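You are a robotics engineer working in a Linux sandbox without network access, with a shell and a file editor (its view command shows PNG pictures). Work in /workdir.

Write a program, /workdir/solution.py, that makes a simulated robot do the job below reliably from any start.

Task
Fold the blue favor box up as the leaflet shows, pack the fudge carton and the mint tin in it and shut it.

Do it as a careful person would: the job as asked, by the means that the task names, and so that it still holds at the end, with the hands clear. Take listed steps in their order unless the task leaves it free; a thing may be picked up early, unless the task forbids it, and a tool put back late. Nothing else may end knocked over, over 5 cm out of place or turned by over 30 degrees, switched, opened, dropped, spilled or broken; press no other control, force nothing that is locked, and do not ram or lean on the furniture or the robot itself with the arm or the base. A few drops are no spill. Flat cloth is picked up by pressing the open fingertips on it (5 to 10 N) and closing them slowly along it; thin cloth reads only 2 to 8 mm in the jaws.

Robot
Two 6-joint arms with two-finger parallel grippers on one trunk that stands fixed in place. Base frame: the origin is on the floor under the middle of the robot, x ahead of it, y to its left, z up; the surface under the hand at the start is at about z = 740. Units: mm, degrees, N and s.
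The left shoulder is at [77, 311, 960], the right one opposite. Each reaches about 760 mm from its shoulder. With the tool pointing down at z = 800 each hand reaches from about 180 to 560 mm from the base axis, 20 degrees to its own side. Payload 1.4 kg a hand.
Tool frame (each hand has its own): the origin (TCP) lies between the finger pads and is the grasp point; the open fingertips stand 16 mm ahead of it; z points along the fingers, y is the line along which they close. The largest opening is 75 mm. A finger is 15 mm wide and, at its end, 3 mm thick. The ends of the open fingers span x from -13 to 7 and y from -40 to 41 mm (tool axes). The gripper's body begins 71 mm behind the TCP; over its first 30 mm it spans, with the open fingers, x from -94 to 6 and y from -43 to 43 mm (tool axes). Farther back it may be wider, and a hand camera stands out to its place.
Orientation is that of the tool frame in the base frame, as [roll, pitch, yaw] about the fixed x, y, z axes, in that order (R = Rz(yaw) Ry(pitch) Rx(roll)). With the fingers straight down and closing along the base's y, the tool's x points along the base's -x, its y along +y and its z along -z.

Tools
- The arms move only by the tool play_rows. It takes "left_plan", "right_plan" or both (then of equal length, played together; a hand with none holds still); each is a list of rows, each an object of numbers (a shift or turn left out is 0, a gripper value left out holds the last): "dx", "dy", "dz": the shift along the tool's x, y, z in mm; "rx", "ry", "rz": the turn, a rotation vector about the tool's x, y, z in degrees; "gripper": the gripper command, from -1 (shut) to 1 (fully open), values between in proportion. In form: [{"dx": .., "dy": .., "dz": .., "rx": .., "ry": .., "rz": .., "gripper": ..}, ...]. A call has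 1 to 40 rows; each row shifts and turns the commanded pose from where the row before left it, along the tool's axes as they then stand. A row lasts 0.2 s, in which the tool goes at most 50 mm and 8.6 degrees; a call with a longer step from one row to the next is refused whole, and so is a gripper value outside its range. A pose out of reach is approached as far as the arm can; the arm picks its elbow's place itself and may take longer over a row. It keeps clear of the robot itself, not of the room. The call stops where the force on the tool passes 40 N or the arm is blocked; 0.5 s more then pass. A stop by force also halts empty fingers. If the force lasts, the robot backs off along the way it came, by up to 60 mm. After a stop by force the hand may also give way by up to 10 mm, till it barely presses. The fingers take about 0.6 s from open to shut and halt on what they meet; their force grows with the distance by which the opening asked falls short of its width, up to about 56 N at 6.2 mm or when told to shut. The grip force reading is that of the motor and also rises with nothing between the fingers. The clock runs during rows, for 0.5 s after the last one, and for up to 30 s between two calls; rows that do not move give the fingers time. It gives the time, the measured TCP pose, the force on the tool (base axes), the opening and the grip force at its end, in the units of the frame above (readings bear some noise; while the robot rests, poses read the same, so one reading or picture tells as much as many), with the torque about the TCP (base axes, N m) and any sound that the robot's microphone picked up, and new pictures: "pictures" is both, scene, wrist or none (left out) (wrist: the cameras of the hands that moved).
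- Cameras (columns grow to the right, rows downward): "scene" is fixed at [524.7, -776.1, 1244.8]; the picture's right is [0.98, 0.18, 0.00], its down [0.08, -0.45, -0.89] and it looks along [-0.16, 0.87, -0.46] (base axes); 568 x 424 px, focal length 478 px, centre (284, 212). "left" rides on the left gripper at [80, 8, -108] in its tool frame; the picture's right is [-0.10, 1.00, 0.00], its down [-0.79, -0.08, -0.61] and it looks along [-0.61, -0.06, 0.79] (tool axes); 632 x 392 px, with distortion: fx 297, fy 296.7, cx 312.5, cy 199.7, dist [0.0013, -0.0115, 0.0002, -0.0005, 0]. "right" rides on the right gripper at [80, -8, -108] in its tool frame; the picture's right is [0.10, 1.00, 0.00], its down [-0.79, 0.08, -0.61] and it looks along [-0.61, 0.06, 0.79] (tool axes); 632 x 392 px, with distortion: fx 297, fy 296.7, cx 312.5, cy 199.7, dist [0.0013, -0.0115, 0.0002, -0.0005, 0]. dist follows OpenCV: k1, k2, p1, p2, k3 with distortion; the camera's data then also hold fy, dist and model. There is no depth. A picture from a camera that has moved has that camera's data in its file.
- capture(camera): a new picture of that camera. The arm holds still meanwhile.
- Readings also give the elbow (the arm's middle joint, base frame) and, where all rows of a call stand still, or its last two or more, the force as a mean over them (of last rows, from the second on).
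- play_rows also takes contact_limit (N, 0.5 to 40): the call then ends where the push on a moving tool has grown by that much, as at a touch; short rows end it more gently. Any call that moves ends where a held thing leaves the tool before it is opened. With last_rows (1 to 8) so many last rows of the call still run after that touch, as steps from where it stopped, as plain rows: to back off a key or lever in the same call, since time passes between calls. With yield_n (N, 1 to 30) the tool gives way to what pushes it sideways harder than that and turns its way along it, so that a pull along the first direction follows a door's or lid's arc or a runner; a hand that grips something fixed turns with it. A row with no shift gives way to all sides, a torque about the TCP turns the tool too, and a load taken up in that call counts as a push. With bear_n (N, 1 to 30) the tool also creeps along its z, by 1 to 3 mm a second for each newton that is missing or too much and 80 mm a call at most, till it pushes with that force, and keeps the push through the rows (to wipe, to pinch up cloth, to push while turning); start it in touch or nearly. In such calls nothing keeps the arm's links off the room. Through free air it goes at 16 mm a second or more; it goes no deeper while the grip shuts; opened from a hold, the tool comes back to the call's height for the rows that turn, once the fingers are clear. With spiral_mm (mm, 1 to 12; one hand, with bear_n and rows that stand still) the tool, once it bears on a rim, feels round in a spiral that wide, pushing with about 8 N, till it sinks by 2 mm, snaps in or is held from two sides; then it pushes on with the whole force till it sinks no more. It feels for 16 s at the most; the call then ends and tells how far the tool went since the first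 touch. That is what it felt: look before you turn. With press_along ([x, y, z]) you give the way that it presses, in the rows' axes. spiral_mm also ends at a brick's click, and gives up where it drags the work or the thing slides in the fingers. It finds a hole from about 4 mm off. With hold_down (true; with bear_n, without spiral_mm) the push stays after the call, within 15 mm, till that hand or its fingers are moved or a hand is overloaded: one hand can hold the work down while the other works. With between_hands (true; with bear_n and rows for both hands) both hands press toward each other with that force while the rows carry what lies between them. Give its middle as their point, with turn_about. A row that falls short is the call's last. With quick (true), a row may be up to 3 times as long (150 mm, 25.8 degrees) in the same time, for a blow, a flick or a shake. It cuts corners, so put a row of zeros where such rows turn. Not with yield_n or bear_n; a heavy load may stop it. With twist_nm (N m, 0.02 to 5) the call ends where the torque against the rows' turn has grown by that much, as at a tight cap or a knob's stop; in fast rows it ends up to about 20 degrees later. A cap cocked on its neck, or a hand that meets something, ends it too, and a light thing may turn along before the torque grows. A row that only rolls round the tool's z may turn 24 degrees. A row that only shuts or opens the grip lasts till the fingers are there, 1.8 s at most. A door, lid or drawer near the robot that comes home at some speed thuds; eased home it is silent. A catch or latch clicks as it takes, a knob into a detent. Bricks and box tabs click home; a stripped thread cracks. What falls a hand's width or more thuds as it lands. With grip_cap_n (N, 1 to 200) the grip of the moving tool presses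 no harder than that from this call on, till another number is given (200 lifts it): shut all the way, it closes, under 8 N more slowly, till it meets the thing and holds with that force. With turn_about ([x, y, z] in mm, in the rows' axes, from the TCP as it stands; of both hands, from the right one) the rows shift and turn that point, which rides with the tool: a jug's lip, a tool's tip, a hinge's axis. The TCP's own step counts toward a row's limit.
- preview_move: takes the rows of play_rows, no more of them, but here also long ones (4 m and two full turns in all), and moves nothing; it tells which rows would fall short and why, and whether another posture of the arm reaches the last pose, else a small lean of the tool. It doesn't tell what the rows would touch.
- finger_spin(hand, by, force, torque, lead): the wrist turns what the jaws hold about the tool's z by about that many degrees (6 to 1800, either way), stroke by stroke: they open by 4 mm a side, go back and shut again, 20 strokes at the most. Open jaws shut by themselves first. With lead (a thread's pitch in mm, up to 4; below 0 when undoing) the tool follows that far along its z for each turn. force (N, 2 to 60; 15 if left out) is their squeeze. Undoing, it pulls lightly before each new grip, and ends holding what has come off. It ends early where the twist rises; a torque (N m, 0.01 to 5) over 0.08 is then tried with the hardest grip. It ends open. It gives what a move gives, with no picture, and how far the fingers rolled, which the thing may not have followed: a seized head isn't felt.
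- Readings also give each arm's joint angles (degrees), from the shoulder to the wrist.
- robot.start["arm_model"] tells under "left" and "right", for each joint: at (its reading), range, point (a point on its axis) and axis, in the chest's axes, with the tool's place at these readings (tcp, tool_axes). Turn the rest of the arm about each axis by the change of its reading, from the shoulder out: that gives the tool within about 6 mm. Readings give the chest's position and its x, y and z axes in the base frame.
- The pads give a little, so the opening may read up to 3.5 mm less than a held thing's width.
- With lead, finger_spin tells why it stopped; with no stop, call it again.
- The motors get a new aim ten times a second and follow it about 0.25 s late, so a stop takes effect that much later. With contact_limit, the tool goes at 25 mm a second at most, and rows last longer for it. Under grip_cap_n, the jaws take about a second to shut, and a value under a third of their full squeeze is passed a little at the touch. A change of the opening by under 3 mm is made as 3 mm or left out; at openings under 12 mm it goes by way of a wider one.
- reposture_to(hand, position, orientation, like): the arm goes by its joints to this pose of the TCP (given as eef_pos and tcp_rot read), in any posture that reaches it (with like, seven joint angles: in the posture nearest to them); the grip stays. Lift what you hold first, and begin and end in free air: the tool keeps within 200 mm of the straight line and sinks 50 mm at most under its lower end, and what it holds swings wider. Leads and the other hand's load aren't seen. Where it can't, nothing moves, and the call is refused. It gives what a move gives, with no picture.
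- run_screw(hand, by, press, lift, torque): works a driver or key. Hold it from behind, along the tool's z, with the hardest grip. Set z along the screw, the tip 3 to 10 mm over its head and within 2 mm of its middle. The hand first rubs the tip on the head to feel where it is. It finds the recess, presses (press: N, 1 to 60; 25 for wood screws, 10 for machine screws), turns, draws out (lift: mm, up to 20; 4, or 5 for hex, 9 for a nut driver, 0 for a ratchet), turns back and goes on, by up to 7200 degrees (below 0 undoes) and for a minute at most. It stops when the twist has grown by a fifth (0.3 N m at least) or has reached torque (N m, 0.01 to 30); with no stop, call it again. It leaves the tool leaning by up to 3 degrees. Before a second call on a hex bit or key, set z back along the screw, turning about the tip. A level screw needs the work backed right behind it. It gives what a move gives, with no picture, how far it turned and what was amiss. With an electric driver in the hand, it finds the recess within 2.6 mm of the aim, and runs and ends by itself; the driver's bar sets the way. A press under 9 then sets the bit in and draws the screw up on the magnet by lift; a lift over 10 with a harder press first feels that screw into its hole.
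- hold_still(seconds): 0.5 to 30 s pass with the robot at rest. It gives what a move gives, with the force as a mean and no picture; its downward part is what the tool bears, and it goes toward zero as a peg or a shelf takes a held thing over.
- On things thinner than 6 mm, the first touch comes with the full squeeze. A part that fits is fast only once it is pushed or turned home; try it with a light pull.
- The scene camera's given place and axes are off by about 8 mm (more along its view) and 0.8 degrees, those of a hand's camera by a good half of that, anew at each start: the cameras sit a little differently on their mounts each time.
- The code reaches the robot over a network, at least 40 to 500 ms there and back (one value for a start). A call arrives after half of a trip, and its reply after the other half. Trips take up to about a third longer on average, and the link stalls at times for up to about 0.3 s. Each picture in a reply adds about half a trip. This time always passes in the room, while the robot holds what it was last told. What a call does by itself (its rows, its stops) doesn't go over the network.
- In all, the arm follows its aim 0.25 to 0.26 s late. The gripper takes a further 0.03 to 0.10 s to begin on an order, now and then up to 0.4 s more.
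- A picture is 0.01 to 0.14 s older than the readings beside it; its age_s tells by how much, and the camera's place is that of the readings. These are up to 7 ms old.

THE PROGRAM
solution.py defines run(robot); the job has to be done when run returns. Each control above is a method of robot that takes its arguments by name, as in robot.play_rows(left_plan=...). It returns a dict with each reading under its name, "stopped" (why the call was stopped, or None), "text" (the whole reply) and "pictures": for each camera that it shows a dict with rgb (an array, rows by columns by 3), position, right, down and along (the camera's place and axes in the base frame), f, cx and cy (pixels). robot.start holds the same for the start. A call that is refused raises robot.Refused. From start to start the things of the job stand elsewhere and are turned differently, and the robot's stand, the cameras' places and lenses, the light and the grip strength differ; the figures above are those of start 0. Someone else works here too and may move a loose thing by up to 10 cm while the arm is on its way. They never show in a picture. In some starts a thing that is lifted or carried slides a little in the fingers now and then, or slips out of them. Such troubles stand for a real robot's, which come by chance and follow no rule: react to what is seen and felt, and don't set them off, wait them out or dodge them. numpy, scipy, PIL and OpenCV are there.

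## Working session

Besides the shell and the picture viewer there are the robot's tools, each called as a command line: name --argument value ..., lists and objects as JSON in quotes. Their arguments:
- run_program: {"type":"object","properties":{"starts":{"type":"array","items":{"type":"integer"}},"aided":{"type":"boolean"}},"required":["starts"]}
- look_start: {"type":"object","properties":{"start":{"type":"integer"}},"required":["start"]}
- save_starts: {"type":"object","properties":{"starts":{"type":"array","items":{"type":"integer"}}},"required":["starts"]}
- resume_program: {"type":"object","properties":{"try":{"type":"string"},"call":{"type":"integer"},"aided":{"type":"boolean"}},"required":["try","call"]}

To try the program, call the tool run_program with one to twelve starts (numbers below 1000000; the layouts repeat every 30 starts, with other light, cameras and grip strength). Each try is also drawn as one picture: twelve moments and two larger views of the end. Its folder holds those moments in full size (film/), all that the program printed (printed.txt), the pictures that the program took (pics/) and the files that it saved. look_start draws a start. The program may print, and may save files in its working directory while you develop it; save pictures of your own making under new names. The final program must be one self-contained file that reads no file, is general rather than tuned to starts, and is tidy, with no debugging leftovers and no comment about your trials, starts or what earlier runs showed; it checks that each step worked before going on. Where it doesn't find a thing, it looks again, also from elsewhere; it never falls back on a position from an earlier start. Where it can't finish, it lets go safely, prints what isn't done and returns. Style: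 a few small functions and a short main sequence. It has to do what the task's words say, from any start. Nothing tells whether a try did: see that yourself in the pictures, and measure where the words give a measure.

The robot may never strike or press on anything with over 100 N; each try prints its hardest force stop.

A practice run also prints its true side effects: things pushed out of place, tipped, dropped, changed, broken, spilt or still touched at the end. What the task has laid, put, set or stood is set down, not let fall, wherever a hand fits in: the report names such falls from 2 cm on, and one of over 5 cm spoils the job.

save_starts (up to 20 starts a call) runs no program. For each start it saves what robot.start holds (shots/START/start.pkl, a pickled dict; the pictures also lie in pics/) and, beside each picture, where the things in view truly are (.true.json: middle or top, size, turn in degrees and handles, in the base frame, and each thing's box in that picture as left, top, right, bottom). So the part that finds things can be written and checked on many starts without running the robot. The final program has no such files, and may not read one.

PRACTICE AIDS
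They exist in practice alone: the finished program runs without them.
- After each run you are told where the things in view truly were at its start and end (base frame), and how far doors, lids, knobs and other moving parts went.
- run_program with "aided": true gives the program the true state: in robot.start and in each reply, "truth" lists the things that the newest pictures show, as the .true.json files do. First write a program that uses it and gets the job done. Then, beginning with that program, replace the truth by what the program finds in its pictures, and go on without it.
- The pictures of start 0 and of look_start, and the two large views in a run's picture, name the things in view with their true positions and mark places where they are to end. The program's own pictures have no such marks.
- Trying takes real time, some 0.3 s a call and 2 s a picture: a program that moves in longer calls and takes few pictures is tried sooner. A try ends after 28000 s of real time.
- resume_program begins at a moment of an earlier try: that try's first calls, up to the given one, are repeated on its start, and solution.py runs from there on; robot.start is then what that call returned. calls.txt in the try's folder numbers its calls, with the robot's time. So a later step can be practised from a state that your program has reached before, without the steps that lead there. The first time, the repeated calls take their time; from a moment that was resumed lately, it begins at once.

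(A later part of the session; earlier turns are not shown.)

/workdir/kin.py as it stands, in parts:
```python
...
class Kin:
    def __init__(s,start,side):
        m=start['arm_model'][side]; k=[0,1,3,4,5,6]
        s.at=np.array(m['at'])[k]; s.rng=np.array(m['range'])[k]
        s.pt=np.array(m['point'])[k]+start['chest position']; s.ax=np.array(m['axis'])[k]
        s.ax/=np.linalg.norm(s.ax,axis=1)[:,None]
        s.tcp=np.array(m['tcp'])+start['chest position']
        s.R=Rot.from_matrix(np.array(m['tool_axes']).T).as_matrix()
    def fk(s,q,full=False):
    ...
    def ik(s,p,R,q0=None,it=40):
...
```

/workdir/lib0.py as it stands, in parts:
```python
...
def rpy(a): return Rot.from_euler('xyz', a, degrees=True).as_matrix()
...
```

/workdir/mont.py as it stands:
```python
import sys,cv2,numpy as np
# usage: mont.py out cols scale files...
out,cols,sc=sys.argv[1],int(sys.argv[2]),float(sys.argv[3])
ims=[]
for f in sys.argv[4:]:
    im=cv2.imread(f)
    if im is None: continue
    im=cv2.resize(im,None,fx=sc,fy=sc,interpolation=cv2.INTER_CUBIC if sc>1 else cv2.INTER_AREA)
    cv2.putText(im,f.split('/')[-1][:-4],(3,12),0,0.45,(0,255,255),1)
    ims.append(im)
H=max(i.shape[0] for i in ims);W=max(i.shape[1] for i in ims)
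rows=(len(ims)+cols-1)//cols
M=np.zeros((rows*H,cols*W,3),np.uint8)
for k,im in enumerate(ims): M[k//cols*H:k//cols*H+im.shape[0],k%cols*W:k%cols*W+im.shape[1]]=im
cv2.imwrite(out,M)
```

run_program --starts '[0]'

```text
start 0: the program ran to its end; ended at 199 s after 171 calls; force stops 0; side effects: none; picture: runs/006_start0/film.png
truly, at the start (base frame, mm): blue favor box middle [403.0, -22.0, 741.0], turned 106.0 degrees; fudge carton middle [449.0, 230.0, 749.0], turned -125.0 degrees; blue favor box inside top [401.0, -22.0, 743.0], turned 106.0 degrees; mint tin middle [407.0, -253.0, 749.0], turned -165.0 degrees; blue favor box left lid wing middle [264.0, -165.0, 741.0], turned to 0.0 degrees (shut 90.0, open 0.0); blue favor box left back ear middle [349.0, -153.0, 741.0], turned to 0.0 degrees (shut 90.0, open 0.0); blue favor box lid middle [240.0, -67.0, 741.0], turned to -0.0 degrees (shut 90.0, open 0.0); blue favor box back wall middle [319.0, -45.0, 741.0], turned to -0.0 degrees (shut 90.0, open 0.0); blue favor box left side middle [433.0, -130.0, 741.0], turned to -0.0 degrees (shut 90.0, open 0.0); blue favor box lid flap middle [165.0, -88.0, 741.0], turned to -0.0 degrees (shut 90.0, open 0.0); blue favor box right lid wing middle [210.0, 29.0, 741.0], turned to 0.0 degrees (shut 90.0, open 0.0); blue favor box left front ear middle [517.0, -106.0, 741.0], turned to -0.0 degrees (shut 90.0, open 0.0); blue favor box right back ear middle [289.0, 63.0, 741.0], turned to 0.0 degrees (shut 90.0, open 0.0); blue favor box front wall middle [487.0, 1.0, 741.0], turned to -0.0 degrees (shut 90.0, open 0.0); blue favor box right side middle [373.0, 86.0, 741.0], turned to -0.0 degrees (shut 90.0, open 0.0); blue favor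 box wall top middle [515.0, 9.0, 741.0], turned to -0.0 degrees (shut 90.0, open 0.0)
truly, at the end (base frame, mm): blue favor box middle [403.0, -22.0, 741.0], turned 106.0 degrees; fudge carton middle [449.0, 230.0, 749.0], turned -125.0 degrees; blue favor box inside top [401.0, -22.0, 743.0], turned 106.0 degrees; mint tin middle [407.0, -253.0, 749.0], turned -165.0 degrees; blue favor box left front ear middle [517.0, -106.0, 741.0], turned to -0.0 degrees (shut 90.0, open 0.0); blue favor box left side middle [433.0, -130.0, 741.0], turned to -0.0 degrees (shut 90.0, open 0.0); blue favor box front wall middle [487.0, 1.0, 741.0], turned to -0.0 degrees (shut 90.0, open 0.0); blue favor box wall top middle [515.0, 9.0, 741.0], turned to -0.0 degrees (shut 90.0, open 0.0); blue favor box inner wall middle [542.0, 17.0, 741.0], turned to -0.0 degrees (shut 90.0, open 0.0); blue favor box left back ear middle [349.0, -153.0, 741.0], turned to 0.0 degrees (shut 90.0, open 0.0); blue favor box back wall middle [319.0, -45.0, 741.0], turned to -0.0 degrees (shut 90.0, open 0.0); blue favor box right front ear middle [457.0, 109.0, 741.0], turned to -0.0 degrees (shut 90.0, open 0.0); blue favor box right side middle [373.0, 86.0, 741.0], turned to -0.0 degrees (shut 90.0, open 0.0); blue favor box right back ear middle [289.0, 63.0, 741.0], turned to 0.0 degrees (shut 90.0, open 0.0); blue favor box left lid wing middle [264.0, -165.0, 741.0], turned to 0.0 degrees (shut 90.0, open 0.0); blue favor box lid middle [240.0, -67.0, 741.0], turned to -0.0 degrees (shut 90.0, open 0.0)
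truly, parts that move: blue favor box left lid wing turns from 90 (shut) to 0 (open) degrees: 0 at the start, 0 to 0 on the way, 0 at the end; blue favor box left back ear turns from 90 (shut) to 0 (open) degrees: 0 at the start, 0 to 0 on the way, 0 at the end; blue favor box lid turns from 90 (shut) to 0 (open) degrees: -0 at the start, -0 to -0 on the way, -0 at the end; blue favor box back wall turns from 90 (shut) to 0 (open) degrees: -0 at the start, -0 to -0 on the way, -0 at the end; blue favor box left side turns from 90 (shut) to 0 (open) degrees: -0 at the start, -0 to -0 on the way, -0 at the end; blue favor box lid flap turns from 90 (shut) to 0 (open) degrees: -0 at the start, -0 to -0 on the way, -0 at the end; blue favor box right lid wing turns from 90 (shut) to 0 (open) degrees: 0 at the start, 0 to 0 on the way, 0 at the end; blue favor box left front ear turns from 90 (shut) to 0 (open) degrees: -0 at the start, -0 to -0 on the way, -0 at the end
```

```bash
cd /workdir; ls runs/006*
```

```text
calls.txt
film
film.png
log.pkl
pics
printed.txt
solution.py
```

```bash
cd /workdir; cat > t.py <<'EOF'
import pickle
from kin import *
from lib0 import *
np.set_printoptions(precision=2,suppress=True,linewidth=200)
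st,log=pickle.load(open('runs/006_start0/log.pkl','rb'))
side='right'; K=Kin(st,side)
def an(e):
    r=e['r']; q=np.delete(r[side+'_joint angles'],2)
    qm,_=K.ik(np.array(r[side+'_eef_pos']),rpy(r[side+'_tcp_rot']),q)
    qc,_=K.ik(*e['cmd'][side],q)
    p,R,P,A=K.fk(q,True)
    tau=-(np.cross(A,(p-P)/1000)@r[side+'_ft_force']+A@r[side+'_wrist_torque'])
    return qc,q,tau
q0=an(log[0])[0]
for j in range(6):
    E=[an(e) for e in log[2+20*j:22+20*j]]
    print('J',j+1,'cmd',np.array([e[0][j]-q0[j] for e in E]))
    print('    err',np.array([e[1][j]-e[0][j] for e in E]))
    print('    tau',np.array([e[2][j] for e in E]))
E=[an(e) for e in log[123:]]
for a,b in zip(E[0::2],E[1::2]): print(a[0].round(0),(a[1]-a[0]).round(1),(b[1]-a[1]).round(1),b[2])
EOF
python3 t.py
```

```text
J 1 cmd [ 1.  2.  3.  4.  5.  6.  6.  5.  4.  3.  2.  1.  0. -1. -2. -3. -3. -2. -1.  0.]
    err [-0.38 -0.18 -0.28 -0.48 -0.28 -0.28 -0.28  0.42  0.52  0.42  0.52  0.32  0.42  0.52  0.42  0.32  0.22 -0.38 -0.38 -0.18]
    tau [ 0.14  0.45 -0.1   0.12  0.3   0.28 -0.09 -0.08  0.   -0.18 -0.44 -0.14 -0.4  -0.07 -0.11 -0.05 -0.23  0.33  0.2   0.04]
J 2 cmd [ 1.  2.  3.  4.  5.  6.  6.  5.  4.  3.  2.  1.  0. -1. -2. -3. -3. -2. -1. -0.]
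    err [-1.48 -0.98 -1.28 -1.28 -1.48 -1.18 -1.08 -0.18  0.82  1.72  1.92  1.42  1.52  1.42  1.42  1.12  1.12  0.22 -0.78 -1.28]
    tau [ 0.75  0.3   0.45  0.84  0.81  0.34  0.22  0.09  0.06 -0.38 -0.86 -0.07  0.01  0.04 -0.07  0.14 -0.    0.08  0.7   0.48]
J 3 cmd [ 1.  2.  3.  4.  5.  6.  6.  5.  4.  3.  2.  1. -0. -1. -2. -3. -3. -2. -1.  0.]
    err [-0.71 -1.21 -1.11 -1.11 -1.11 -1.21 -1.21 -0.21  0.79  0.69  0.69  0.99  0.69  0.99  0.89  0.79  0.69 -0.31 -1.11 -0.71]
    tau [ 0.92  0.87  0.95  0.37  0.41  0.53  0.92 -0.14 -1.48 -2.   -2.03 -1.89 -1.59 -1.79 -1.31 -1.59 -0.94  0.53  0.65  1.13]
J 4 cmd [ 1.  2.  3.  4.  5.  6.  6.  5.  4.  3.  2.  1.  0. -1. -2. -3. -3. -2. -1.  0.]
    err [ 0.01 -0.89 -1.19 -1.19 -1.29 -1.19 -0.69  0.21  1.21  1.91  1.81  2.01  2.11  2.21  2.01  2.21  2.01  1.01  0.11 -0.89]
    tau [ 0.16  0.11  0.02  0.07  0.27  0.26  0.36 -0.12 -0.1  -0.24 -0.12 -0.51 -0.47 -0.41 -0.44 -0.77 -0.36 -0.47  0.22 -0.17]
J 5 cmd [ 1.  2.  3.  4.  5.  6.  6.  5.  4.  3.  2.  1.  0. -1. -2. -3. -3. -2. -1. -0.]
    err [-1.37 -1.57 -1.47 -1.17 -1.27 -1.27 -1.07 -0.07  0.73  1.23  1.13  1.43  1.13  1.43  1.13  1.43  1.03  0.13 -0.77 -1.27]
    tau [-0.01 -0.04  0.39  0.11  0.01  0.15 -0.01 -0.26 -0.11 -0.01 -0.05 -0.1  -0.09 -0.14 -0.17 -0.14 -0.06 -0.04 -0.05  0.03]
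J 6 cmd [ 1.  2.  3.  4.  5.  6.  6.  5.  4.  3.  2.  1. -0. -1. -2. -3. -3. -2. -1.  0.]
    err [-0.83 -0.73 -1.03 -1.03 -0.83 -1.03 -0.93  0.07  0.77  0.97  0.57  0.67  0.87  0.87  0.77  0.67  0.57 -0.43 -0.83 -1.13]
    tau [ 0.03  0.12  0.07  0.11  0.08  0.02  0.1  -0.01 -0.06 -0.04 -0.01 -0.03 -0.03 -0.08 -0.03 -0.08  0.02 -0.    0.08  0.03]
[ 64.  44.  68.  76. 117.  16.] [ 0.  -2.   0.5 -1.5 -1.6 -0.4] [ 0.1  0.2 -0.3  1.5  0.5  0. ] [ 0.74 -0.67 -2.07 -1.62  0.07  0.09]
[ 35.  53.  70.  29.  88. -12.] [ 0.1 -1.8  2.2  1.9  2.8  1.4] [-0.1  0.  -0.1 -1.  -1.5 -0.8] [ 0.35 -1.24 -2.26 -1.63 -0.19 -0.1 ]
[ 49.  44.  72.  64.  76. -38.] [-0.1  1.7  0.7 -2.3  1.4  1.5] [ 0.1  0.   0.   1.  -0.2 -0.8] [ 0.53 -0.45  0.51  0.86 -0.32  0.12]
[ 57.  30.  94.  55. 121.  62.] [-0.5  0.3  0.9 -1.2 -1.2 -1.6] [ 0.   0.  -0.1  0.2  0.1  0.6] [ 0.56 -0.93 -1.6  -0.81  0.03  0.14]
[ 43.  51.  69.  51. 113. -17.] [-0.  -1.3  0.3 -0.5  1.3  2.3] [ 0.   0.1 -0.4  0.  -0.4 -1.8] [ 1.08 -0.91 -2.43 -1.86 -0.29 -0.16]
[ 29.  23. 121.   4.  61.   2.] [ 0.1  2.  -1.4  4.   2.4 -1.8] [ 0.  -0.3  0.  -1.7 -1.1  0.8] [ 0.31  0.04  1.48  0.93 -0.32  0.09]
[ 28.  49.  61.  59.  95. -17.] [ 0.4 -0.9 -0.3 -2.7 -2.3  1.2] [-0.1  0.  -0.1  2.4  1.  -0.3] [-0.11 -1.54 -2.82 -2.16  0.21 -0.21]
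[ 38.  28. 126.  -7.  74.  74.] [-0.3  2.2 -1.7  3.3  0.6 -1.8] [ 0.  -0.2  0.1 -1.6  0.   1. ] [ 0.3  -0.42  1.04  0.53 -0.42 -0.09]
[25. 57. 60. 61. 93. 21.] [-0.3 -1.2 -0.3 -2.3 -2.   1.5] [ 0.   0.2 -0.2  2.3  0.8 -1.4] [-0.41 -1.18 -2.67 -2.23  0.22  0.11]
[ 38.  42.  75.  61. 115.  23.] [-0.3  2.  -1.2  1.1 -2.4 -1.1] [0.  0.  0.2 0.  1.2 0.1] [-0.49  0.3   1.98  1.75  0.15 -0.04]
[ 50.   1. 131.  13. 107.  65.] [-0.7  1.1 -1.6  4.2 -0.4 -2.3] [ 0.1  0.   0.  -1.6  0.   1.3] [-0.41  0.46  1.78  1.01  0.22 -0.16]
[ 40.  13. 115.  14.  93.  18.] [ 0.  -1.4  1.  -0.9  1.5  2.3] [ 0.   0.1 -0.1  0.  -0.6 -1.9] [-0.22 -0.7  -2.06 -1.2   0.04 -0.01]
[ 36.  26.  96.  42.  75. -65.] [-0.1 -1.5  1.4 -2.1  0.9  2.2] [ 0.   0.1 -0.3  0.9 -0.1 -1.6] [-0.22 -0.47 -2.05 -1.52  0.02 -0.3 ]
[14. 38. 81. 39. 68. -1.] [-0.  -1.3  0.3  1.3  1.  -1.6] [ 0.   0.  -0.1  0.   0.   0.9] [-0.61 -0.04 -1.43 -1.31  0.22 -0.04]
[ 53.  52.  64.  36. 129. -46.] [-0.2 -1.7  1.3  1.7 -2.3  1.7] [ 0.1  0.   0.  -0.7  1.1 -1. ] [ 1.21 -0.87 -2.41 -1.81 -0.46 -0.18]
[16. 42. 98. 10. 56. 44.] [ 0.   2.1 -1.3  3.6  1.8 -1.9] [-0.1  0.   0.  -1.5 -0.9  1.2] [ 0.57 -0.23  1.43  0.97 -0.64 -0.05]
[ 45.  17. 114.  15. 110. -35.] [-0.6  1.4 -1.3  2.6 -2.2  1.9] [ 0.  -0.1  0.1 -0.6  0.9 -1.2] [-0.39  0.14  1.67  1.09  0.37  0.08]
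[ 44.  18. 138.  -5.  88.  87.] [-0.7  0.7 -0.8  3.   1.2 -2.6] [ 0.   0.   0.  -1.3 -0.1  1.7] [ 0.42  0.25  1.38  0.7  -0.3  -0.13]
[ 47.  27. 115.  15.  68. -24.] [-0.7 -1.3  0.9 -1.6  1.   1.9] [ 0.1  0.2 -0.3  0.7 -0.1 -1.5] [-0.05 -0.52 -1.87 -1.1  -0.03 -0.07]
[17. 43. 87. 46. 59.  9.] [ 0.  -2.   0.9 -1.5  1.4 -1.5] [-0.1  0.1  0.   0.7 -0.3  0.9] [-0.56 -0.2  -1.84 -1.43  0.08  0.07]
[ 56.  42.  82.  60. 113. -35.] [-0.2  0.5 -1.9  1.3 -2.   1.5] [ 0.1  0.   0.1  0.   0.9 -0.6] [-0.29  0.84  1.13  0.54 -0.03  0.04]
[ 54.  38.  84.  43. 108. -26.] [ 0.3  2.3 -1.7  2.6  1.2 -1.2] [-0.1 -0.1  0.4 -1.  -0.3  0.6] [-0.74  0.66  2.09  1.49  0.1   0.2 ]
[ 45.  48.  75.  45.  89. -58.] [-0.1 -1.9  1.7 -2.   2.1  2.2] [ 0.   0.  -0.2  0.5 -1.2 -1.7] [ 0.42 -1.39 -2.87 -2.   -0.15 -0.4 ]
[ 37.  28.  99.  18. 119.  22.] [ 0.2  2.2 -1.1  1.2 -1.8 -2.2] [-0.1 -0.4  0.   0.   0.5  1.4] [-0.67  0.17  2.1   1.5   0.41 -0.08]
```

```bash
cd /workdir
python3 mont.py v/a.png 4 0.65 $(ls runs/006_start0/pics/*_right.png | sed -n 2,17p)
```

```text
(no output)
```

View /workdir/v/a.png

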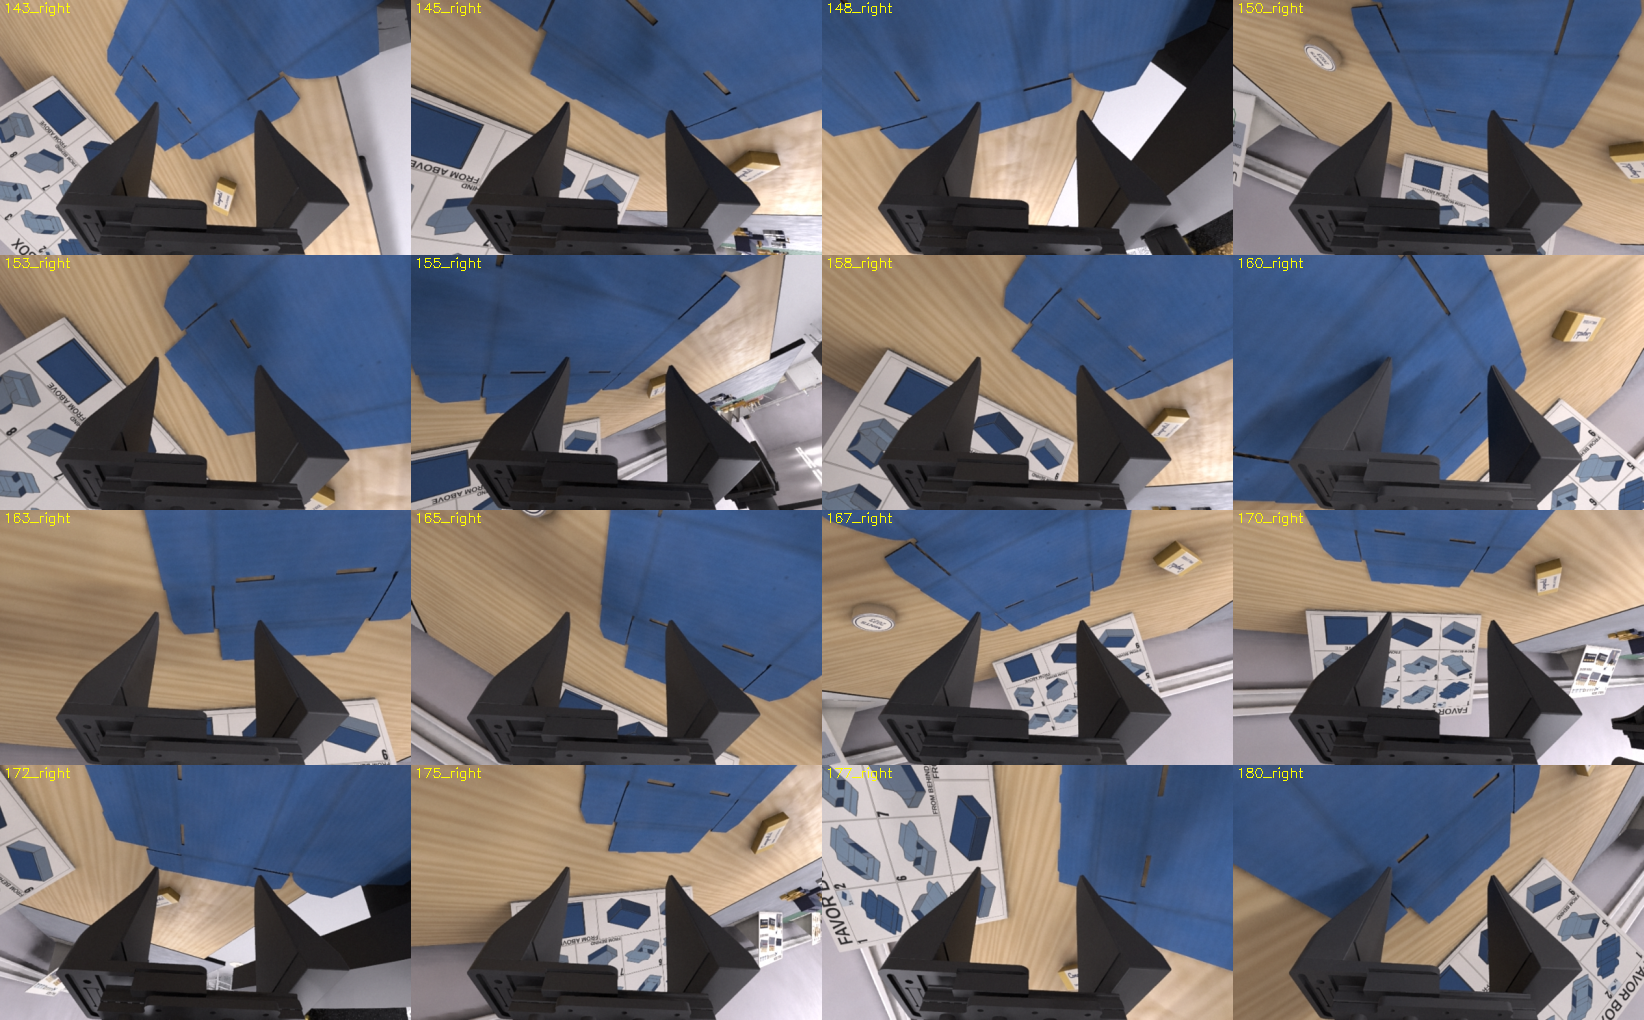

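```bash
cd /workdir; cat > fit0.py <<'EOF'
import numpy as np, cv2
from scipy.spatial.transform import Rotation as Rot
from scipy.ndimage import map_coordinates
HALF=[(168,0),(168,30),(171,33),(171,64),(168,67),(168,82),(119.6,82),(118,88.5),(118,126),(100,136),(58,136),(58,137.8),(-58,137.8),(-58,136),(-98,136),(-116,126),(-116,88.5),(-115,84),(-125,100),(-145,116),(-168,127),(-203,127),(-218,84),(-225.6,79),(-270,66),(-270,0)]
def outline(half=HALF,step=4):
    P=np.array(half+[(u,-v) for u,v in half[::-1][1:-1]],float); S=[];N=[];I=[]
    for i,(a,b) in enumerate(zip(P,np.roll(P,-1,0))):
        L=np.linalg.norm(b-a)
        if L<6: continue
        t=np.linspace(2.5,L-2.5,max(1,int(L/step)))/L
        S+=list(a+t[:,None]*(b-a)); N+=[np.array([b[1]-a[1],a[0]-b[0]])/L]*len(t); I+=[i]*len(t)
    return np.array(S),np.array(N),np.array(I)
def camT(c):
    return Rot.from_matrix(np.array([c['right'],c['down'],c['along']]).T).as_matrix(),np.array(c['position'],float)
def proj(c,R,t,P):
    d=(P-t)@R; z=np.maximum(d[...,2],1e-3); x=d[...,0]/z; y=d[...,1]/z
    if 'dist' in c:
        k1,k2,p1,p2,k3=c['dist']; r2=np.minimum(x*x+y*y,2.5); s=1+k1*r2+k2*r2*r2+k3*r2**3
        x,y=x*s+2*p1*x*y+p2*(r2+2*x*x),y*s+p1*(r2+2*y*y)+2*p2*x*y
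    return np.stack([c['f']*x+c['cx'],c.get('fy',c['f'])*y+c['cy']],-1)
def blue(rgb):
    f=rgb.astype(np.float32); return (f[...,2]-f[...,0])/(f[...,2]+f[...,0]+30)
def fit(c,box,half=HALF,ranges=(30,20,12,8,5,3,3),prior=(30,0.1)):
    R,t=camT(c); R0,t0=R.copy(),t.copy()
    f=cv2.GaussianBlur(c['rgb'].astype(np.float32),(0,0),0.6); B=blue(f); D=f[...,2]-f[...,0]
    S,N,I=outline(half); a=box[2]; M=np.array([[np.cos(a),-np.sin(a)],[np.sin(a),np.cos(a)]])
    S=S@M.T+box[:2]; N=N@M.T
    for rg in ranges:
        z=np.where(((t[:2]-S)*N).sum(1)>0,740.,743.); P=np.c_[S,z]
        p=proj(c,R,t,P); tg=proj(c,R,t,P+np.c_[-N[:,1],N[:,0],0*z])-p; n=np.c_[tg[:,1],-tg[:,0]]; n/=np.linalg.norm(n,axis=1)[:,None]+1e-9
        n*=np.sign(((proj(c,R,t,P+np.c_[N,0*z])-p)*n).sum(1))[:,None]
        s=np.arange(-rg-3,rg+3.1,.5); q=p[:,None]+s[None,:,None]*n[:,None]
        b=map_coordinates(B,[q[...,1],q[...,0]],order=1,cval=np.nan); d=map_coordinates(D,[q[...,1],q[...,0]],order=1,cval=np.nan)
        good=(b[:,:-12]>0.2)&(b[:,12:]<-0.05)
        g=np.where(good,np.nan_to_num(d[:,4:-8]-d[:,8:-4]),0); k=g.argmax(1); ok=g.max(1)>10
        i=np.arange(len(k)); km=np.clip(k,1,g.shape[1]-2); den=g[i,km-1]-2*g[i,km]+g[i,km+1]
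        off=s[6:-6][k]+np.clip(0.5*0.5*(g[i,km-1]-g[i,km+1])/np.where(den<0,den,-1e9),-.3,.3)
        tgt=p+off[:,None]*n
        for _ in range(4):
            def res(x): return ((proj(c,Rot.from_rotvec(x[3:]).as_matrix()@R,t+x[:3],P[ok])-tgt[ok])*n[ok]).sum(1)
            r=res(np.zeros(6)); J=np.stack([(res(np.eye(6)[j]*1e-4)-r)/1e-4 for j in range(6)],1)
            w=1/(1+(r/(rg/4))**2); W=np.diag(1/np.repeat(prior,3)**2)*max(1,rg/3)**2*4
            x0=np.r_[t-t0,Rot.from_matrix(R@R0.T).as_rotvec()]
            x=-np.linalg.solve(J.T@(J*w[:,None])+W,J.T@(w*r)+W@x0)
            R=Rot.from_rotvec(x[3:]).as_matrix()@R; t=t+x[:3]
    return R,t,ok.sum(),np.median(np.abs(r)) if len(r) else 9,(I[ok],r,P[ok],N[ok])
EOF
cat > t.py <<'EOF'
import pickle,json
from kin import *
from lib0 import *
from fit0 import *
st,log=pickle.load(open('runs/006_start0/log.pkl','rb'))
box=np.array([403,-22,np.radians(15.5)])
U,V=np.meshgrid(np.arange(-290,190,1/3),np.arange(150,-150,-1/3))
acc=np.zeros(U.shape+(3,));wt=np.zeros(U.shape)+1e-9
def add(c,R,t,box):
    a=box[2]; P=np.stack([box[0]+U*np.cos(a)-V*np.sin(a),box[1]+U*np.sin(a)+V*np.cos(a),U*0+742.5],-1)
    m=proj(c,R,t,P).astype(np.float32); im=cv2.remap(c['rgb'],m[...,0],m[...,1],cv2.INTER_CUBIC).astype(float)
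    d=np.linalg.norm(P-t,axis=-1); w=((t[2]-740)/d*(c['f']/d))**4*(im.max(-1)>5)*(((P-t)@R)[...,2]>0)
    if 'dist' in c: w*=m[...,1]<150
    acc[:]+=im*w[...,None]; wt[:]+=w
for e in log:
    r=e['r']
    if r.get('pictures'):
        c=r['pictures']['right']; R,t,n,m,_=fit(c,box); R0,t0=camT(c)
        dR=R@R0.T; p=np.array(r['right_eef_pos']); Rt=rpy(r['right_tcp_rot'])
        print(n,round(m,2),'tcp err',dR@(p-t0)+t-p,'rot',Rot.from_matrix(dR).as_rotvec(degrees=True),'tool',Rt.T@Rot.from_matrix(dR).as_rotvec(degrees=True),np.delete(r['right_joint angles'],2))
        if m<.5 and n>60: add(c,R,t,box)
for s in range(30):
    d=pickle.load(open(f'shots/{s}/start.pkl','rb'))
    b=[t for t in json.load(open(f'shots/{s}/pics/000_scene.true.json'))['things'] if t['name']=='blue favor box']
    if not b: continue
    b=b[0]; box=np.array([*b['centre'][:2],np.radians(b['yaw']-90)])
    for k,c in d['pictures'].items():
        R,t,n,m,_=fit(c,box,ranges=(15,10,6,4,3,3) if k=='scene' else (30,20,12,8,5,3,3))
        if n>150 and m<.5: add(c,R,t,box)
im=(acc/wt[...,None]).clip(0,255).astype(np.uint8)[...,::-1].copy()
cv2.imwrite('v/blank.png',im)
S,_,_=outline(step=6)
for u,v in S: cv2.circle(im,(int(round((u+290)*3)),int(round((150-v)*3))),1,(0,0,255),-1)
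cv2.imwrite('v/a.png',im)
EOF
python3 t.py
```

```text
170 0.2 tcp err [12.9 -5.8  4.8] rot [-3.2  2.   2.8] tool [ 0.5  2.1 -4.2] [ 64.2  42.4  68.7  74.3 115.6  15.6]
91 0.13 tcp err [  7.9 -13.7  -1.4] rot [-2.9  1.3  2.8] tool [-0.2  2.7 -3.2] [ 35.5  51.5  72.2  30.7  90.4 -10.3]
86 0.16 tcp err [11.6 -5.9 -3.7] rot [-0.4  0.1  2.3] tool [-0.3  0.8 -2.2] [ 48.8  45.8  72.6  61.7  77.2 -36.4]
176 0.1 tcp err [  5.1 -14.2   2. ] rot [-3.6  2.5  2.8] tool [ 2.   1.3 -4.6] [ 56.3  30.4  94.7  53.4 120.1  60.3]
98 0.1 tcp err [ 7.5 -8.5  4.5] rot [-2.9  2.5  2.9] tool [-0.6  2.2 -4.2] [ 42.5  49.6  69.2  50.3 114.6 -14.9]
151 0.15 tcp err [  5.1 -11.8  -5.4] rot [-2.2  0.   2.7] tool [ 0.4  2.4 -2.4] [ 29.1  25.  119.6   7.6  63.   -0.1]
112 0.08 tcp err [ 7.9 -7.6  0.3] rot [-0.9  1.9  3.7] tool [-1.5  1.5 -3.6] [ 28.   48.4  60.4  56.3  92.8 -16.2]
96 0.19 tcp err [ -7.8 -18.3  -7.1] rot [-2.2 -0.3  2.5] tool [ 2.   0.2 -2.8] [ 37.7  30.5 123.9  -3.8  75.   72.4]
101 0.15 tcp err [ 2.8 -7.4  4.6] rot [-1.   2.1  2.9] tool [ 0.6  2.2 -2.9] [24.2 55.7 59.5 58.7 90.6 22.2]
105 0.1 tcp err [ 3.7 -9.3  5. ] rot [-2.3  3.6  3. ] tool [ 0.7  2.7 -4.4] [ 37.4  43.8  73.5  61.9 112.3  22.1]
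191 0.2 tcp err [  1.3 -18.   -7.7] rot [-4.4  1.4  3.3] tool [ 2.6  1.5 -4.8] [ 49.2   1.7 129.9  17.4 106.5  63.1]
128 0.12 tcp err [  4.  -13.6  -4.8] rot [-3.5  0.7  2.5] tool [ 1.   2.3 -3.6] [ 39.7  11.2 116.1  13.5  94.4  20.5]
119 0.12 tcp err [ 8.  -2.7 -0.2] rot [-1.6  0.4  2.6] tool [-1.6  1.  -2.4] [ 36.3  24.3  97.4  40.   75.8 -63.3]
122 0.11 tcp err [ 3.9 -9.3 -2.3] rot [-1.1  0.8  3.3] tool [-0.5  2.2 -2.8] [14.  37.  80.9 40.4 69.3 -2.8]
59 0.09 tcp err [ 3.4 -7.5  4.5] rot [-4.8  0.8  2.1] tool [-0.4  1.9 -4.9] [ 52.4  49.9  65.3  37.5 126.6 -44. ]
103 0.08 tcp err [-1.1 -9.5 -6.2] rot [-1.8  0.5  2.7] tool [ 1.9  1.7 -2.1] [16.4 43.9 97.  13.2 57.8 41.8]
130 0.2 tcp err [ 8.2 -8.5 -2.5] rot [-3.6  1.8  2.6] tool [-1.7  2.2 -3.9] [ 44.7  18.4 112.7  17.7 107.8 -32.7]
133 0.14 tcp err [ -1.4 -16.4  -5.5] rot [-3.3  0.9  3.3] tool [ 3.   0.1 -3.7] [ 43.8  18.6 137.3  -1.5  88.8  84.3]
101 0.14 tcp err [11.7 -9.2 -3.6] rot [-1.6 -0.8  1.5] tool [ 0.3  1.6 -1.7] [ 46.3  25.8 115.7  13.4  69.5 -22.1]
136 0.09 tcp err [ 4.8 -9.9 -0.3] rot [-0.2 -0.3  3.1] tool [ 0.1  1.3 -2.8] [16.7 41.2 88.  44.2 60.5  7.6]
102 0.12 tcp err [13.7 -7.2  3. ] rot [-2.1  3.   3.1] tool [-2.   1.1 -4.2] [ 55.4  42.4  79.9  61.1 110.8 -33.3]
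122 0.17 tcp err [ 7.5 -6.8 -0.8] rot [-3.7  1.1  2.9] tool [-0.5  2.4 -4.1] [ 53.9  39.8  82.6  45.5 109.6 -27.4]
94 0.13 tcp err [10.2 -5.1  0.6] rot [-2.3  0.8  2.6] tool [-1.5  1.5 -2.9] [ 45.4  46.1  76.4  43.4  91.1 -56. ]
87 0.13 tcp err [ 0.5 -9.8 -2.7] rot [-4.5  2.8  2.9] tool [ 0.9  2.7 -5.3] [ 37.2  30.3  97.8  19.1 116.8  19.6]
```

View /workdir/v/a.png

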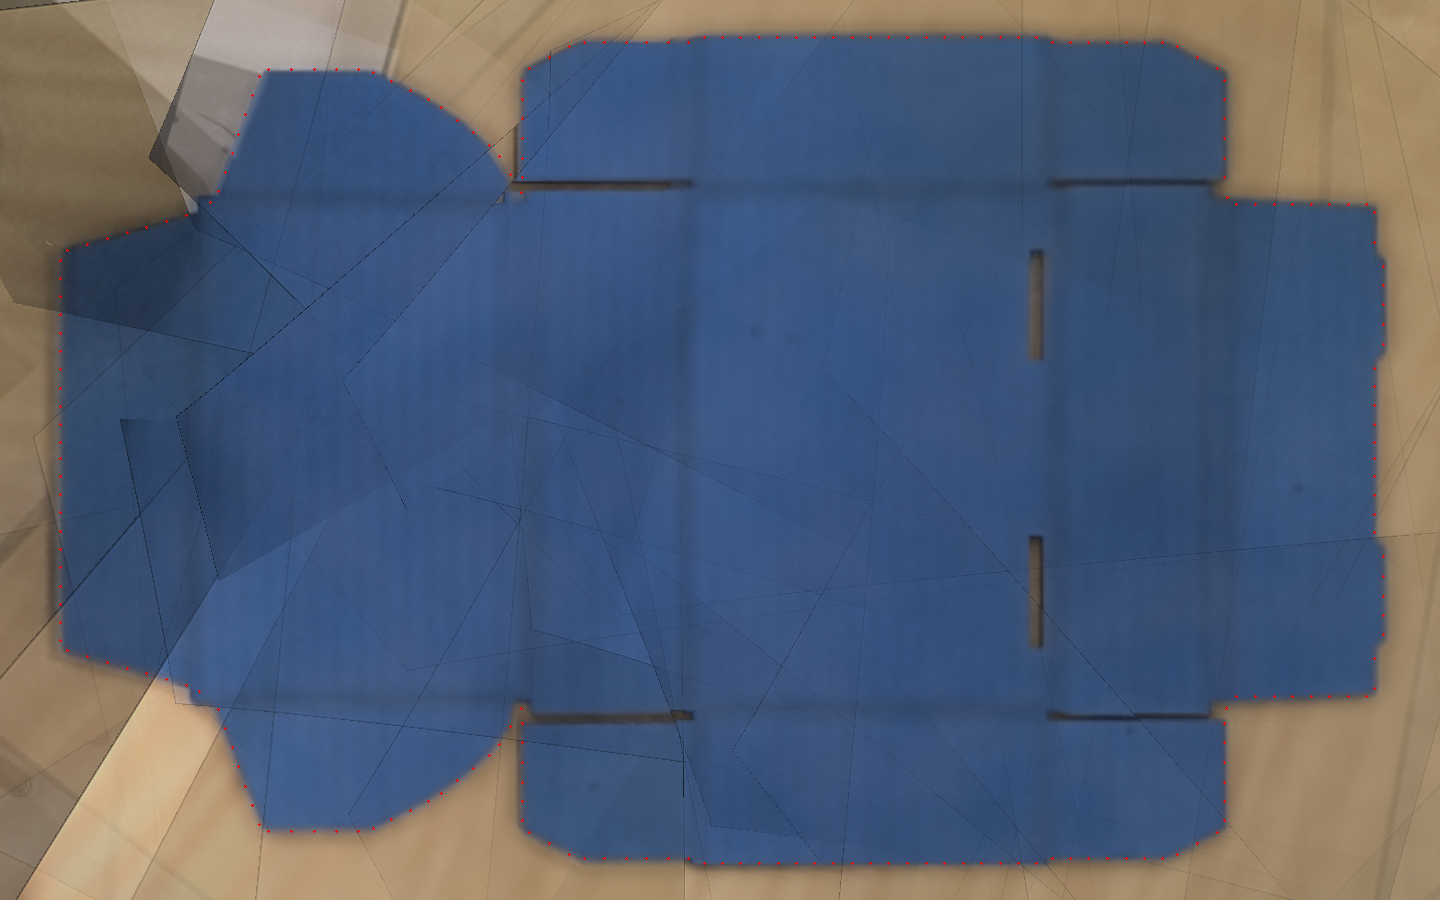

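```bash
cd /workdir; cat > cal0.py <<'EOF'
import pickle,json,sys
from kin import *
from lib0 import *
from fit0 import *
from scipy.optimize import least_squares
np.set_printoptions(precision=2,suppress=True,linewidth=200)
st,log=pickle.load(open('runs/006_start0/log.pkl','rb'))
K=Kin(st,'right')
box=np.array([403,-22,np.radians(15.5)])
D=[]
for e in log:
    r=e['r']
    if r.get('pictures'):
        c=r['pictures']['right']; R,t,n,m,_=fit(c,box); R0,t0=camT(c)
        p=np.array(r['right_eef_pos']); Rt=rpy(r['right_tcp_rot']); q=np.delete(r['right_joint angles'],2)
        qc=K.ik(*e['cmd']['right'],q)[0]
        pp,RR,P,A=K.fk(q,True)
        # gravity torque: masses
        ms=[(1.4,(P[1]+P[2])/2,2),(1.0,(P[2]+P[3])/2,3),(0.45,P[4],4),(0.4,P[5],5),(0.7,P[5]+RR[:,2]*50,6)]
        g=np.array([sum(np.cross((x-P[j])/1000,[0,0,-9.81*m_])@A[j] for m_,x,k in ms if k>j) for j in range(6)])
        dR=R@R0.T
        D.append(dict(q=q,e=qc-q,g=g,p=p,Rt=Rt,P=P,A=A,dp=dR@(p-t0)+t-p,dr=Rot.from_matrix(dR).as_rotvec(degrees=True),t0=t0))
def cols(d):
    C={}
    def tw(a,pt): return np.r_[np.cross(a,d['p']-pt)*np.pi/180,a]
    for j in range(6):
        J=tw(d['A'][j],d['P'][j]); C[f'off{j+1}']=J; C[f'grav{j+1}']=J*d['g'][j]; C[f'bl{j+1}']=J*np.tanh(d['e'][j]*2); C[f'gain{j+1}']=J*(d['q'][j]-[40,35,90,40,90,0][j])/50
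        C[f'gs{j+1}']=J*np.tanh(d['g'][j]*10)
    for k in range(3):
        C[f'camr{k}']=tw(d['Rt'][:,k],d['t0']); C[f'camt{k}']=np.r_[d['Rt'][:,k],0,0,0]
        C[f'baser{k}']=tw(np.eye(3)[k],d['P'][0]); C[f'baset{k}']=np.r_[np.eye(3)[k],0,0,0]
    return C
Cs=[cols(d) for d in D]; W=np.array([1,1,1,3,3,3.])
y=np.concatenate([np.r_[d['dp'],d['dr']]*W for d in D])
def run(pre):
    names=[n for n in Cs[0] if any(n.startswith(p) for p in pre)]
    A=np.vstack([np.stack([C[n]*W for n in names],1) for C in Cs])
    sig=np.array([5 if n[:4]in('camt',) or n[:5]=='baset' else 2 for n in names])
    x=np.linalg.solve(A.T@A+np.diag(1/sig**2),A.T@y); r=(y-A@x).reshape(-1,6)/W
    print(pre,'rms',r.std(0)); print('    ',' '.join(f'{n}={v:.2f}' for n,v in zip(names,x) if abs(v)>.005)); return r
run(['off']);run(['off','cam']);run(['off','cam','base']);run(['off','cam','grav']);run(['off','cam','bl']);run(['off','cam','gain']);run(['off','cam','grav','bl']);print(run(['off','cam','grav','bl','gain','base','gs']))
EOF
python3 cal0.py
```

```text
['off'] rms [4.   4.44 2.46 0.41 0.54 0.45]
     off1=-1.12 off2=0.85 off3=-1.36 off4=2.36 off5=-0.10 off6=-4.58
['off', 'cam'] rms [2.61 3.27 2.37 0.49 0.43 0.43]
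     off1=-0.77 off2=0.73 off3=-0.64 off4=1.75 off5=-0.35 off6=-3.43 camr0=0.29 camt0=-4.05 camr1=0.37 camt1=-6.18 camr2=-0.64 camt2=-2.29
['off', 'cam', 'base'] rms [2.1  1.78 1.61 0.44 0.45 0.42]
     off1=-0.21 off2=0.13 off3=1.91 off4=0.83 off5=-0.58 off6=-2.83 camr0=0.30 camt0=-2.09 baser0=0.10 baset0=11.59 camr1=0.01 camt1=-6.00 baser1=-0.64 baset1=4.39 camr2=-0.81 camt2=-5.65 baser2=-0.21 baset2=-0.41
['off', 'cam', 'grav'] rms [2.25 2.91 1.92 0.4  0.47 0.45]
     off1=-0.90 off2=2.23 grav2=-0.11 off3=-0.01 grav3=-0.22 off4=1.36 grav4=0.98 off5=-0.32 grav5=-0.68 off6=-3.38 camr0=0.10 camt0=-3.10 camr1=0.33 camt1=-5.46 camr2=-0.84 camt2=-2.76
['off', 'cam', 'bl'] rms [2.55 2.79 2.09 0.41 0.44 0.35]
     off1=-0.70 bl1=-0.35 off2=0.77 bl2=-0.18 off3=-0.84 bl3=-0.12 off4=1.91 bl4=-0.37 off5=-0.34 bl5=-0.14 off6=-3.49 bl6=-0.18 camr0=0.20 camt0=-3.47 camr1=0.38 camt1=-6.06 camr2=-0.56 camt2=-1.86
['off', 'cam', 'gain'] rms [2.22 1.71 1.77 0.37 0.46 0.48]
     off1=-0.96 gain1=-1.42 off2=1.77 gain2=-0.69 off3=-1.54 gain3=0.37 off4=1.88 gain4=-0.32 off5=-0.33 gain5=0.05 off6=-3.29 gain6=-0.14 camr0=0.13 camt0=-3.12 camr1=0.12 camt1=-5.76 camr2=-0.95 camt2=-5.99
['off', 'cam', 'grav', 'bl'] rms [2.25 2.45 1.84 0.34 0.44 0.37]
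     off1=-0.80 bl1=-0.38 off2=2.09 grav2=-0.09 bl2=-0.10 off3=-0.51 grav3=-0.15 bl3=-0.09 off4=1.54 grav4=0.79 bl4=-0.24 off5=-0.46 grav5=-1.70 bl5=-0.37 off6=-3.49 bl6=-0.21 camr0=0.14 camt0=-2.75 camr1=0.30 camt1=-5.60 camr2=-0.69 camt2=-2.81
['off', 'cam', 'grav', 'bl', 'gain', 'base', 'gs'] rms [1.97 1.39 1.28 0.32 0.39 0.3 ]
     off1=-0.11 bl1=-0.15 gain1=-0.32 off2=-0.05 grav2=0.15 bl2=-0.15 gain2=-1.40 gs2=-0.05 off3=1.08 grav3=-0.28 bl3=-0.07 gs3=1.08 off4=-0.33 grav4=1.39 bl4=-0.26 gain4=1.05 gs4=0.33 off5=-0.50 grav5=0.57 bl5=-0.20 gain5=0.83 gs5=0.17 off6=-2.86 bl6=-0.15 gain6=-0.16 camr0=0.26 camt0=-1.61 baser0=0.16 baset0=8.89 camr1=-0.04 camt1=-5.73 baser1=-0.61 baset1=0.68 camr2=-0.62 camt2=-3.97 baser2=-0.11 baset2=4.56
[[ 0.83  1.25  0.52 -0.29  0.36 -0.03]
 [ 2.76 -1.97 -1.26 -0.14  0.16 -0.06]
 [-1.39  0.44 -2.3   0.73 -0.51 -0.45]
 [ 0.97 -0.2   0.99  0.03  0.14 -0.02]
 [-1.16 -0.55  0.01 -0.08  0.68  0.15]
 [ 0.78  0.12 -0.62 -0.36 -0.1  -0.07]
 [ 1.56 -1.43 -1.76  0.58  0.24  0.44]
 [-5.46 -1.96  0.52  0.4  -0.52 -0.57]
 [-0.73  2.37  1.3  -0.23  0.44 -0.34]
 [-0.08  1.55  1.62  0.05  0.35 -0.09]
 [ 0.9  -1.9  -0.13  0.14 -0.11  0.39]
 [-0.77 -0.57  0.18  0.12 -0.02  0.07]
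 [-0.88  1.13 -0.27 -0.03 -0.08 -0.07]
 [ 1.52 -0.05  0.44  0.33 -0.26  0.22]
 [-4.75 -1.73  2.74 -0.39 -0.89 -0.06]
 [ 1.19  0.93  0.56 -0.5   0.29 -0.27]
 [ 1.63  0.   -1.27  0.22  0.12  0.02]
 [ 1.87  1.1   0.73 -0.1   0.13  0.04]
 [ 0.35  1.52 -2.08 -0.   -0.26 -0.84]
 [ 0.38 -0.59  1.13 -0.01 -0.15 -0.03]
 [ 2.76 -2.61  1.13  0.5   0.92  0.45]
 [-2.21  1.22 -2.04 -0.01 -0.33 -0.21]
 [ 0.17 -0.31 -0.87 -0.39  0.11 -0.18]
 [ 0.12  2.26  0.95 -0.26  0.18  0.13]]
```

```bash
cd /workdir
cat > t.py <<'EOF'
import pickle,cv2,numpy as np
from lib0 import *
from fit0 import *
ims=[]
for s,side in ((0,'right'),(1,'left'),(15,'right'),(19,'left'),(12,'left'),(3,'left')):
    d=pickle.load(open(f'shots/{s}/start.pkl','rb')); c=d['pictures']['scene']
    p=np.array(d[side+'_eef_pos']); R=rpy(d[side+'_tcp_rot'])
    m=proj(c,*camT(c),p+R@[-20,0,-70]); z=(p-c['position'])@c['along']; k=2.0*z/c['f']
    M=np.array([[k,0,280-k*m[0]],[0,k,260-k*m[1]]])
    im=cv2.warpAffine(c['rgb'][...,::-1],M,(560,500),flags=cv2.INTER_CUBIC)
    im=(255*(im/255.)**0.5).astype(np.uint8)
    ims.append(im)
cv2.imwrite('v/a.png',np.vstack([np.hstack(ims[:3]),np.hstack(ims[3:])]))
EOF
python3 t.py
```

```text
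(no output)
```

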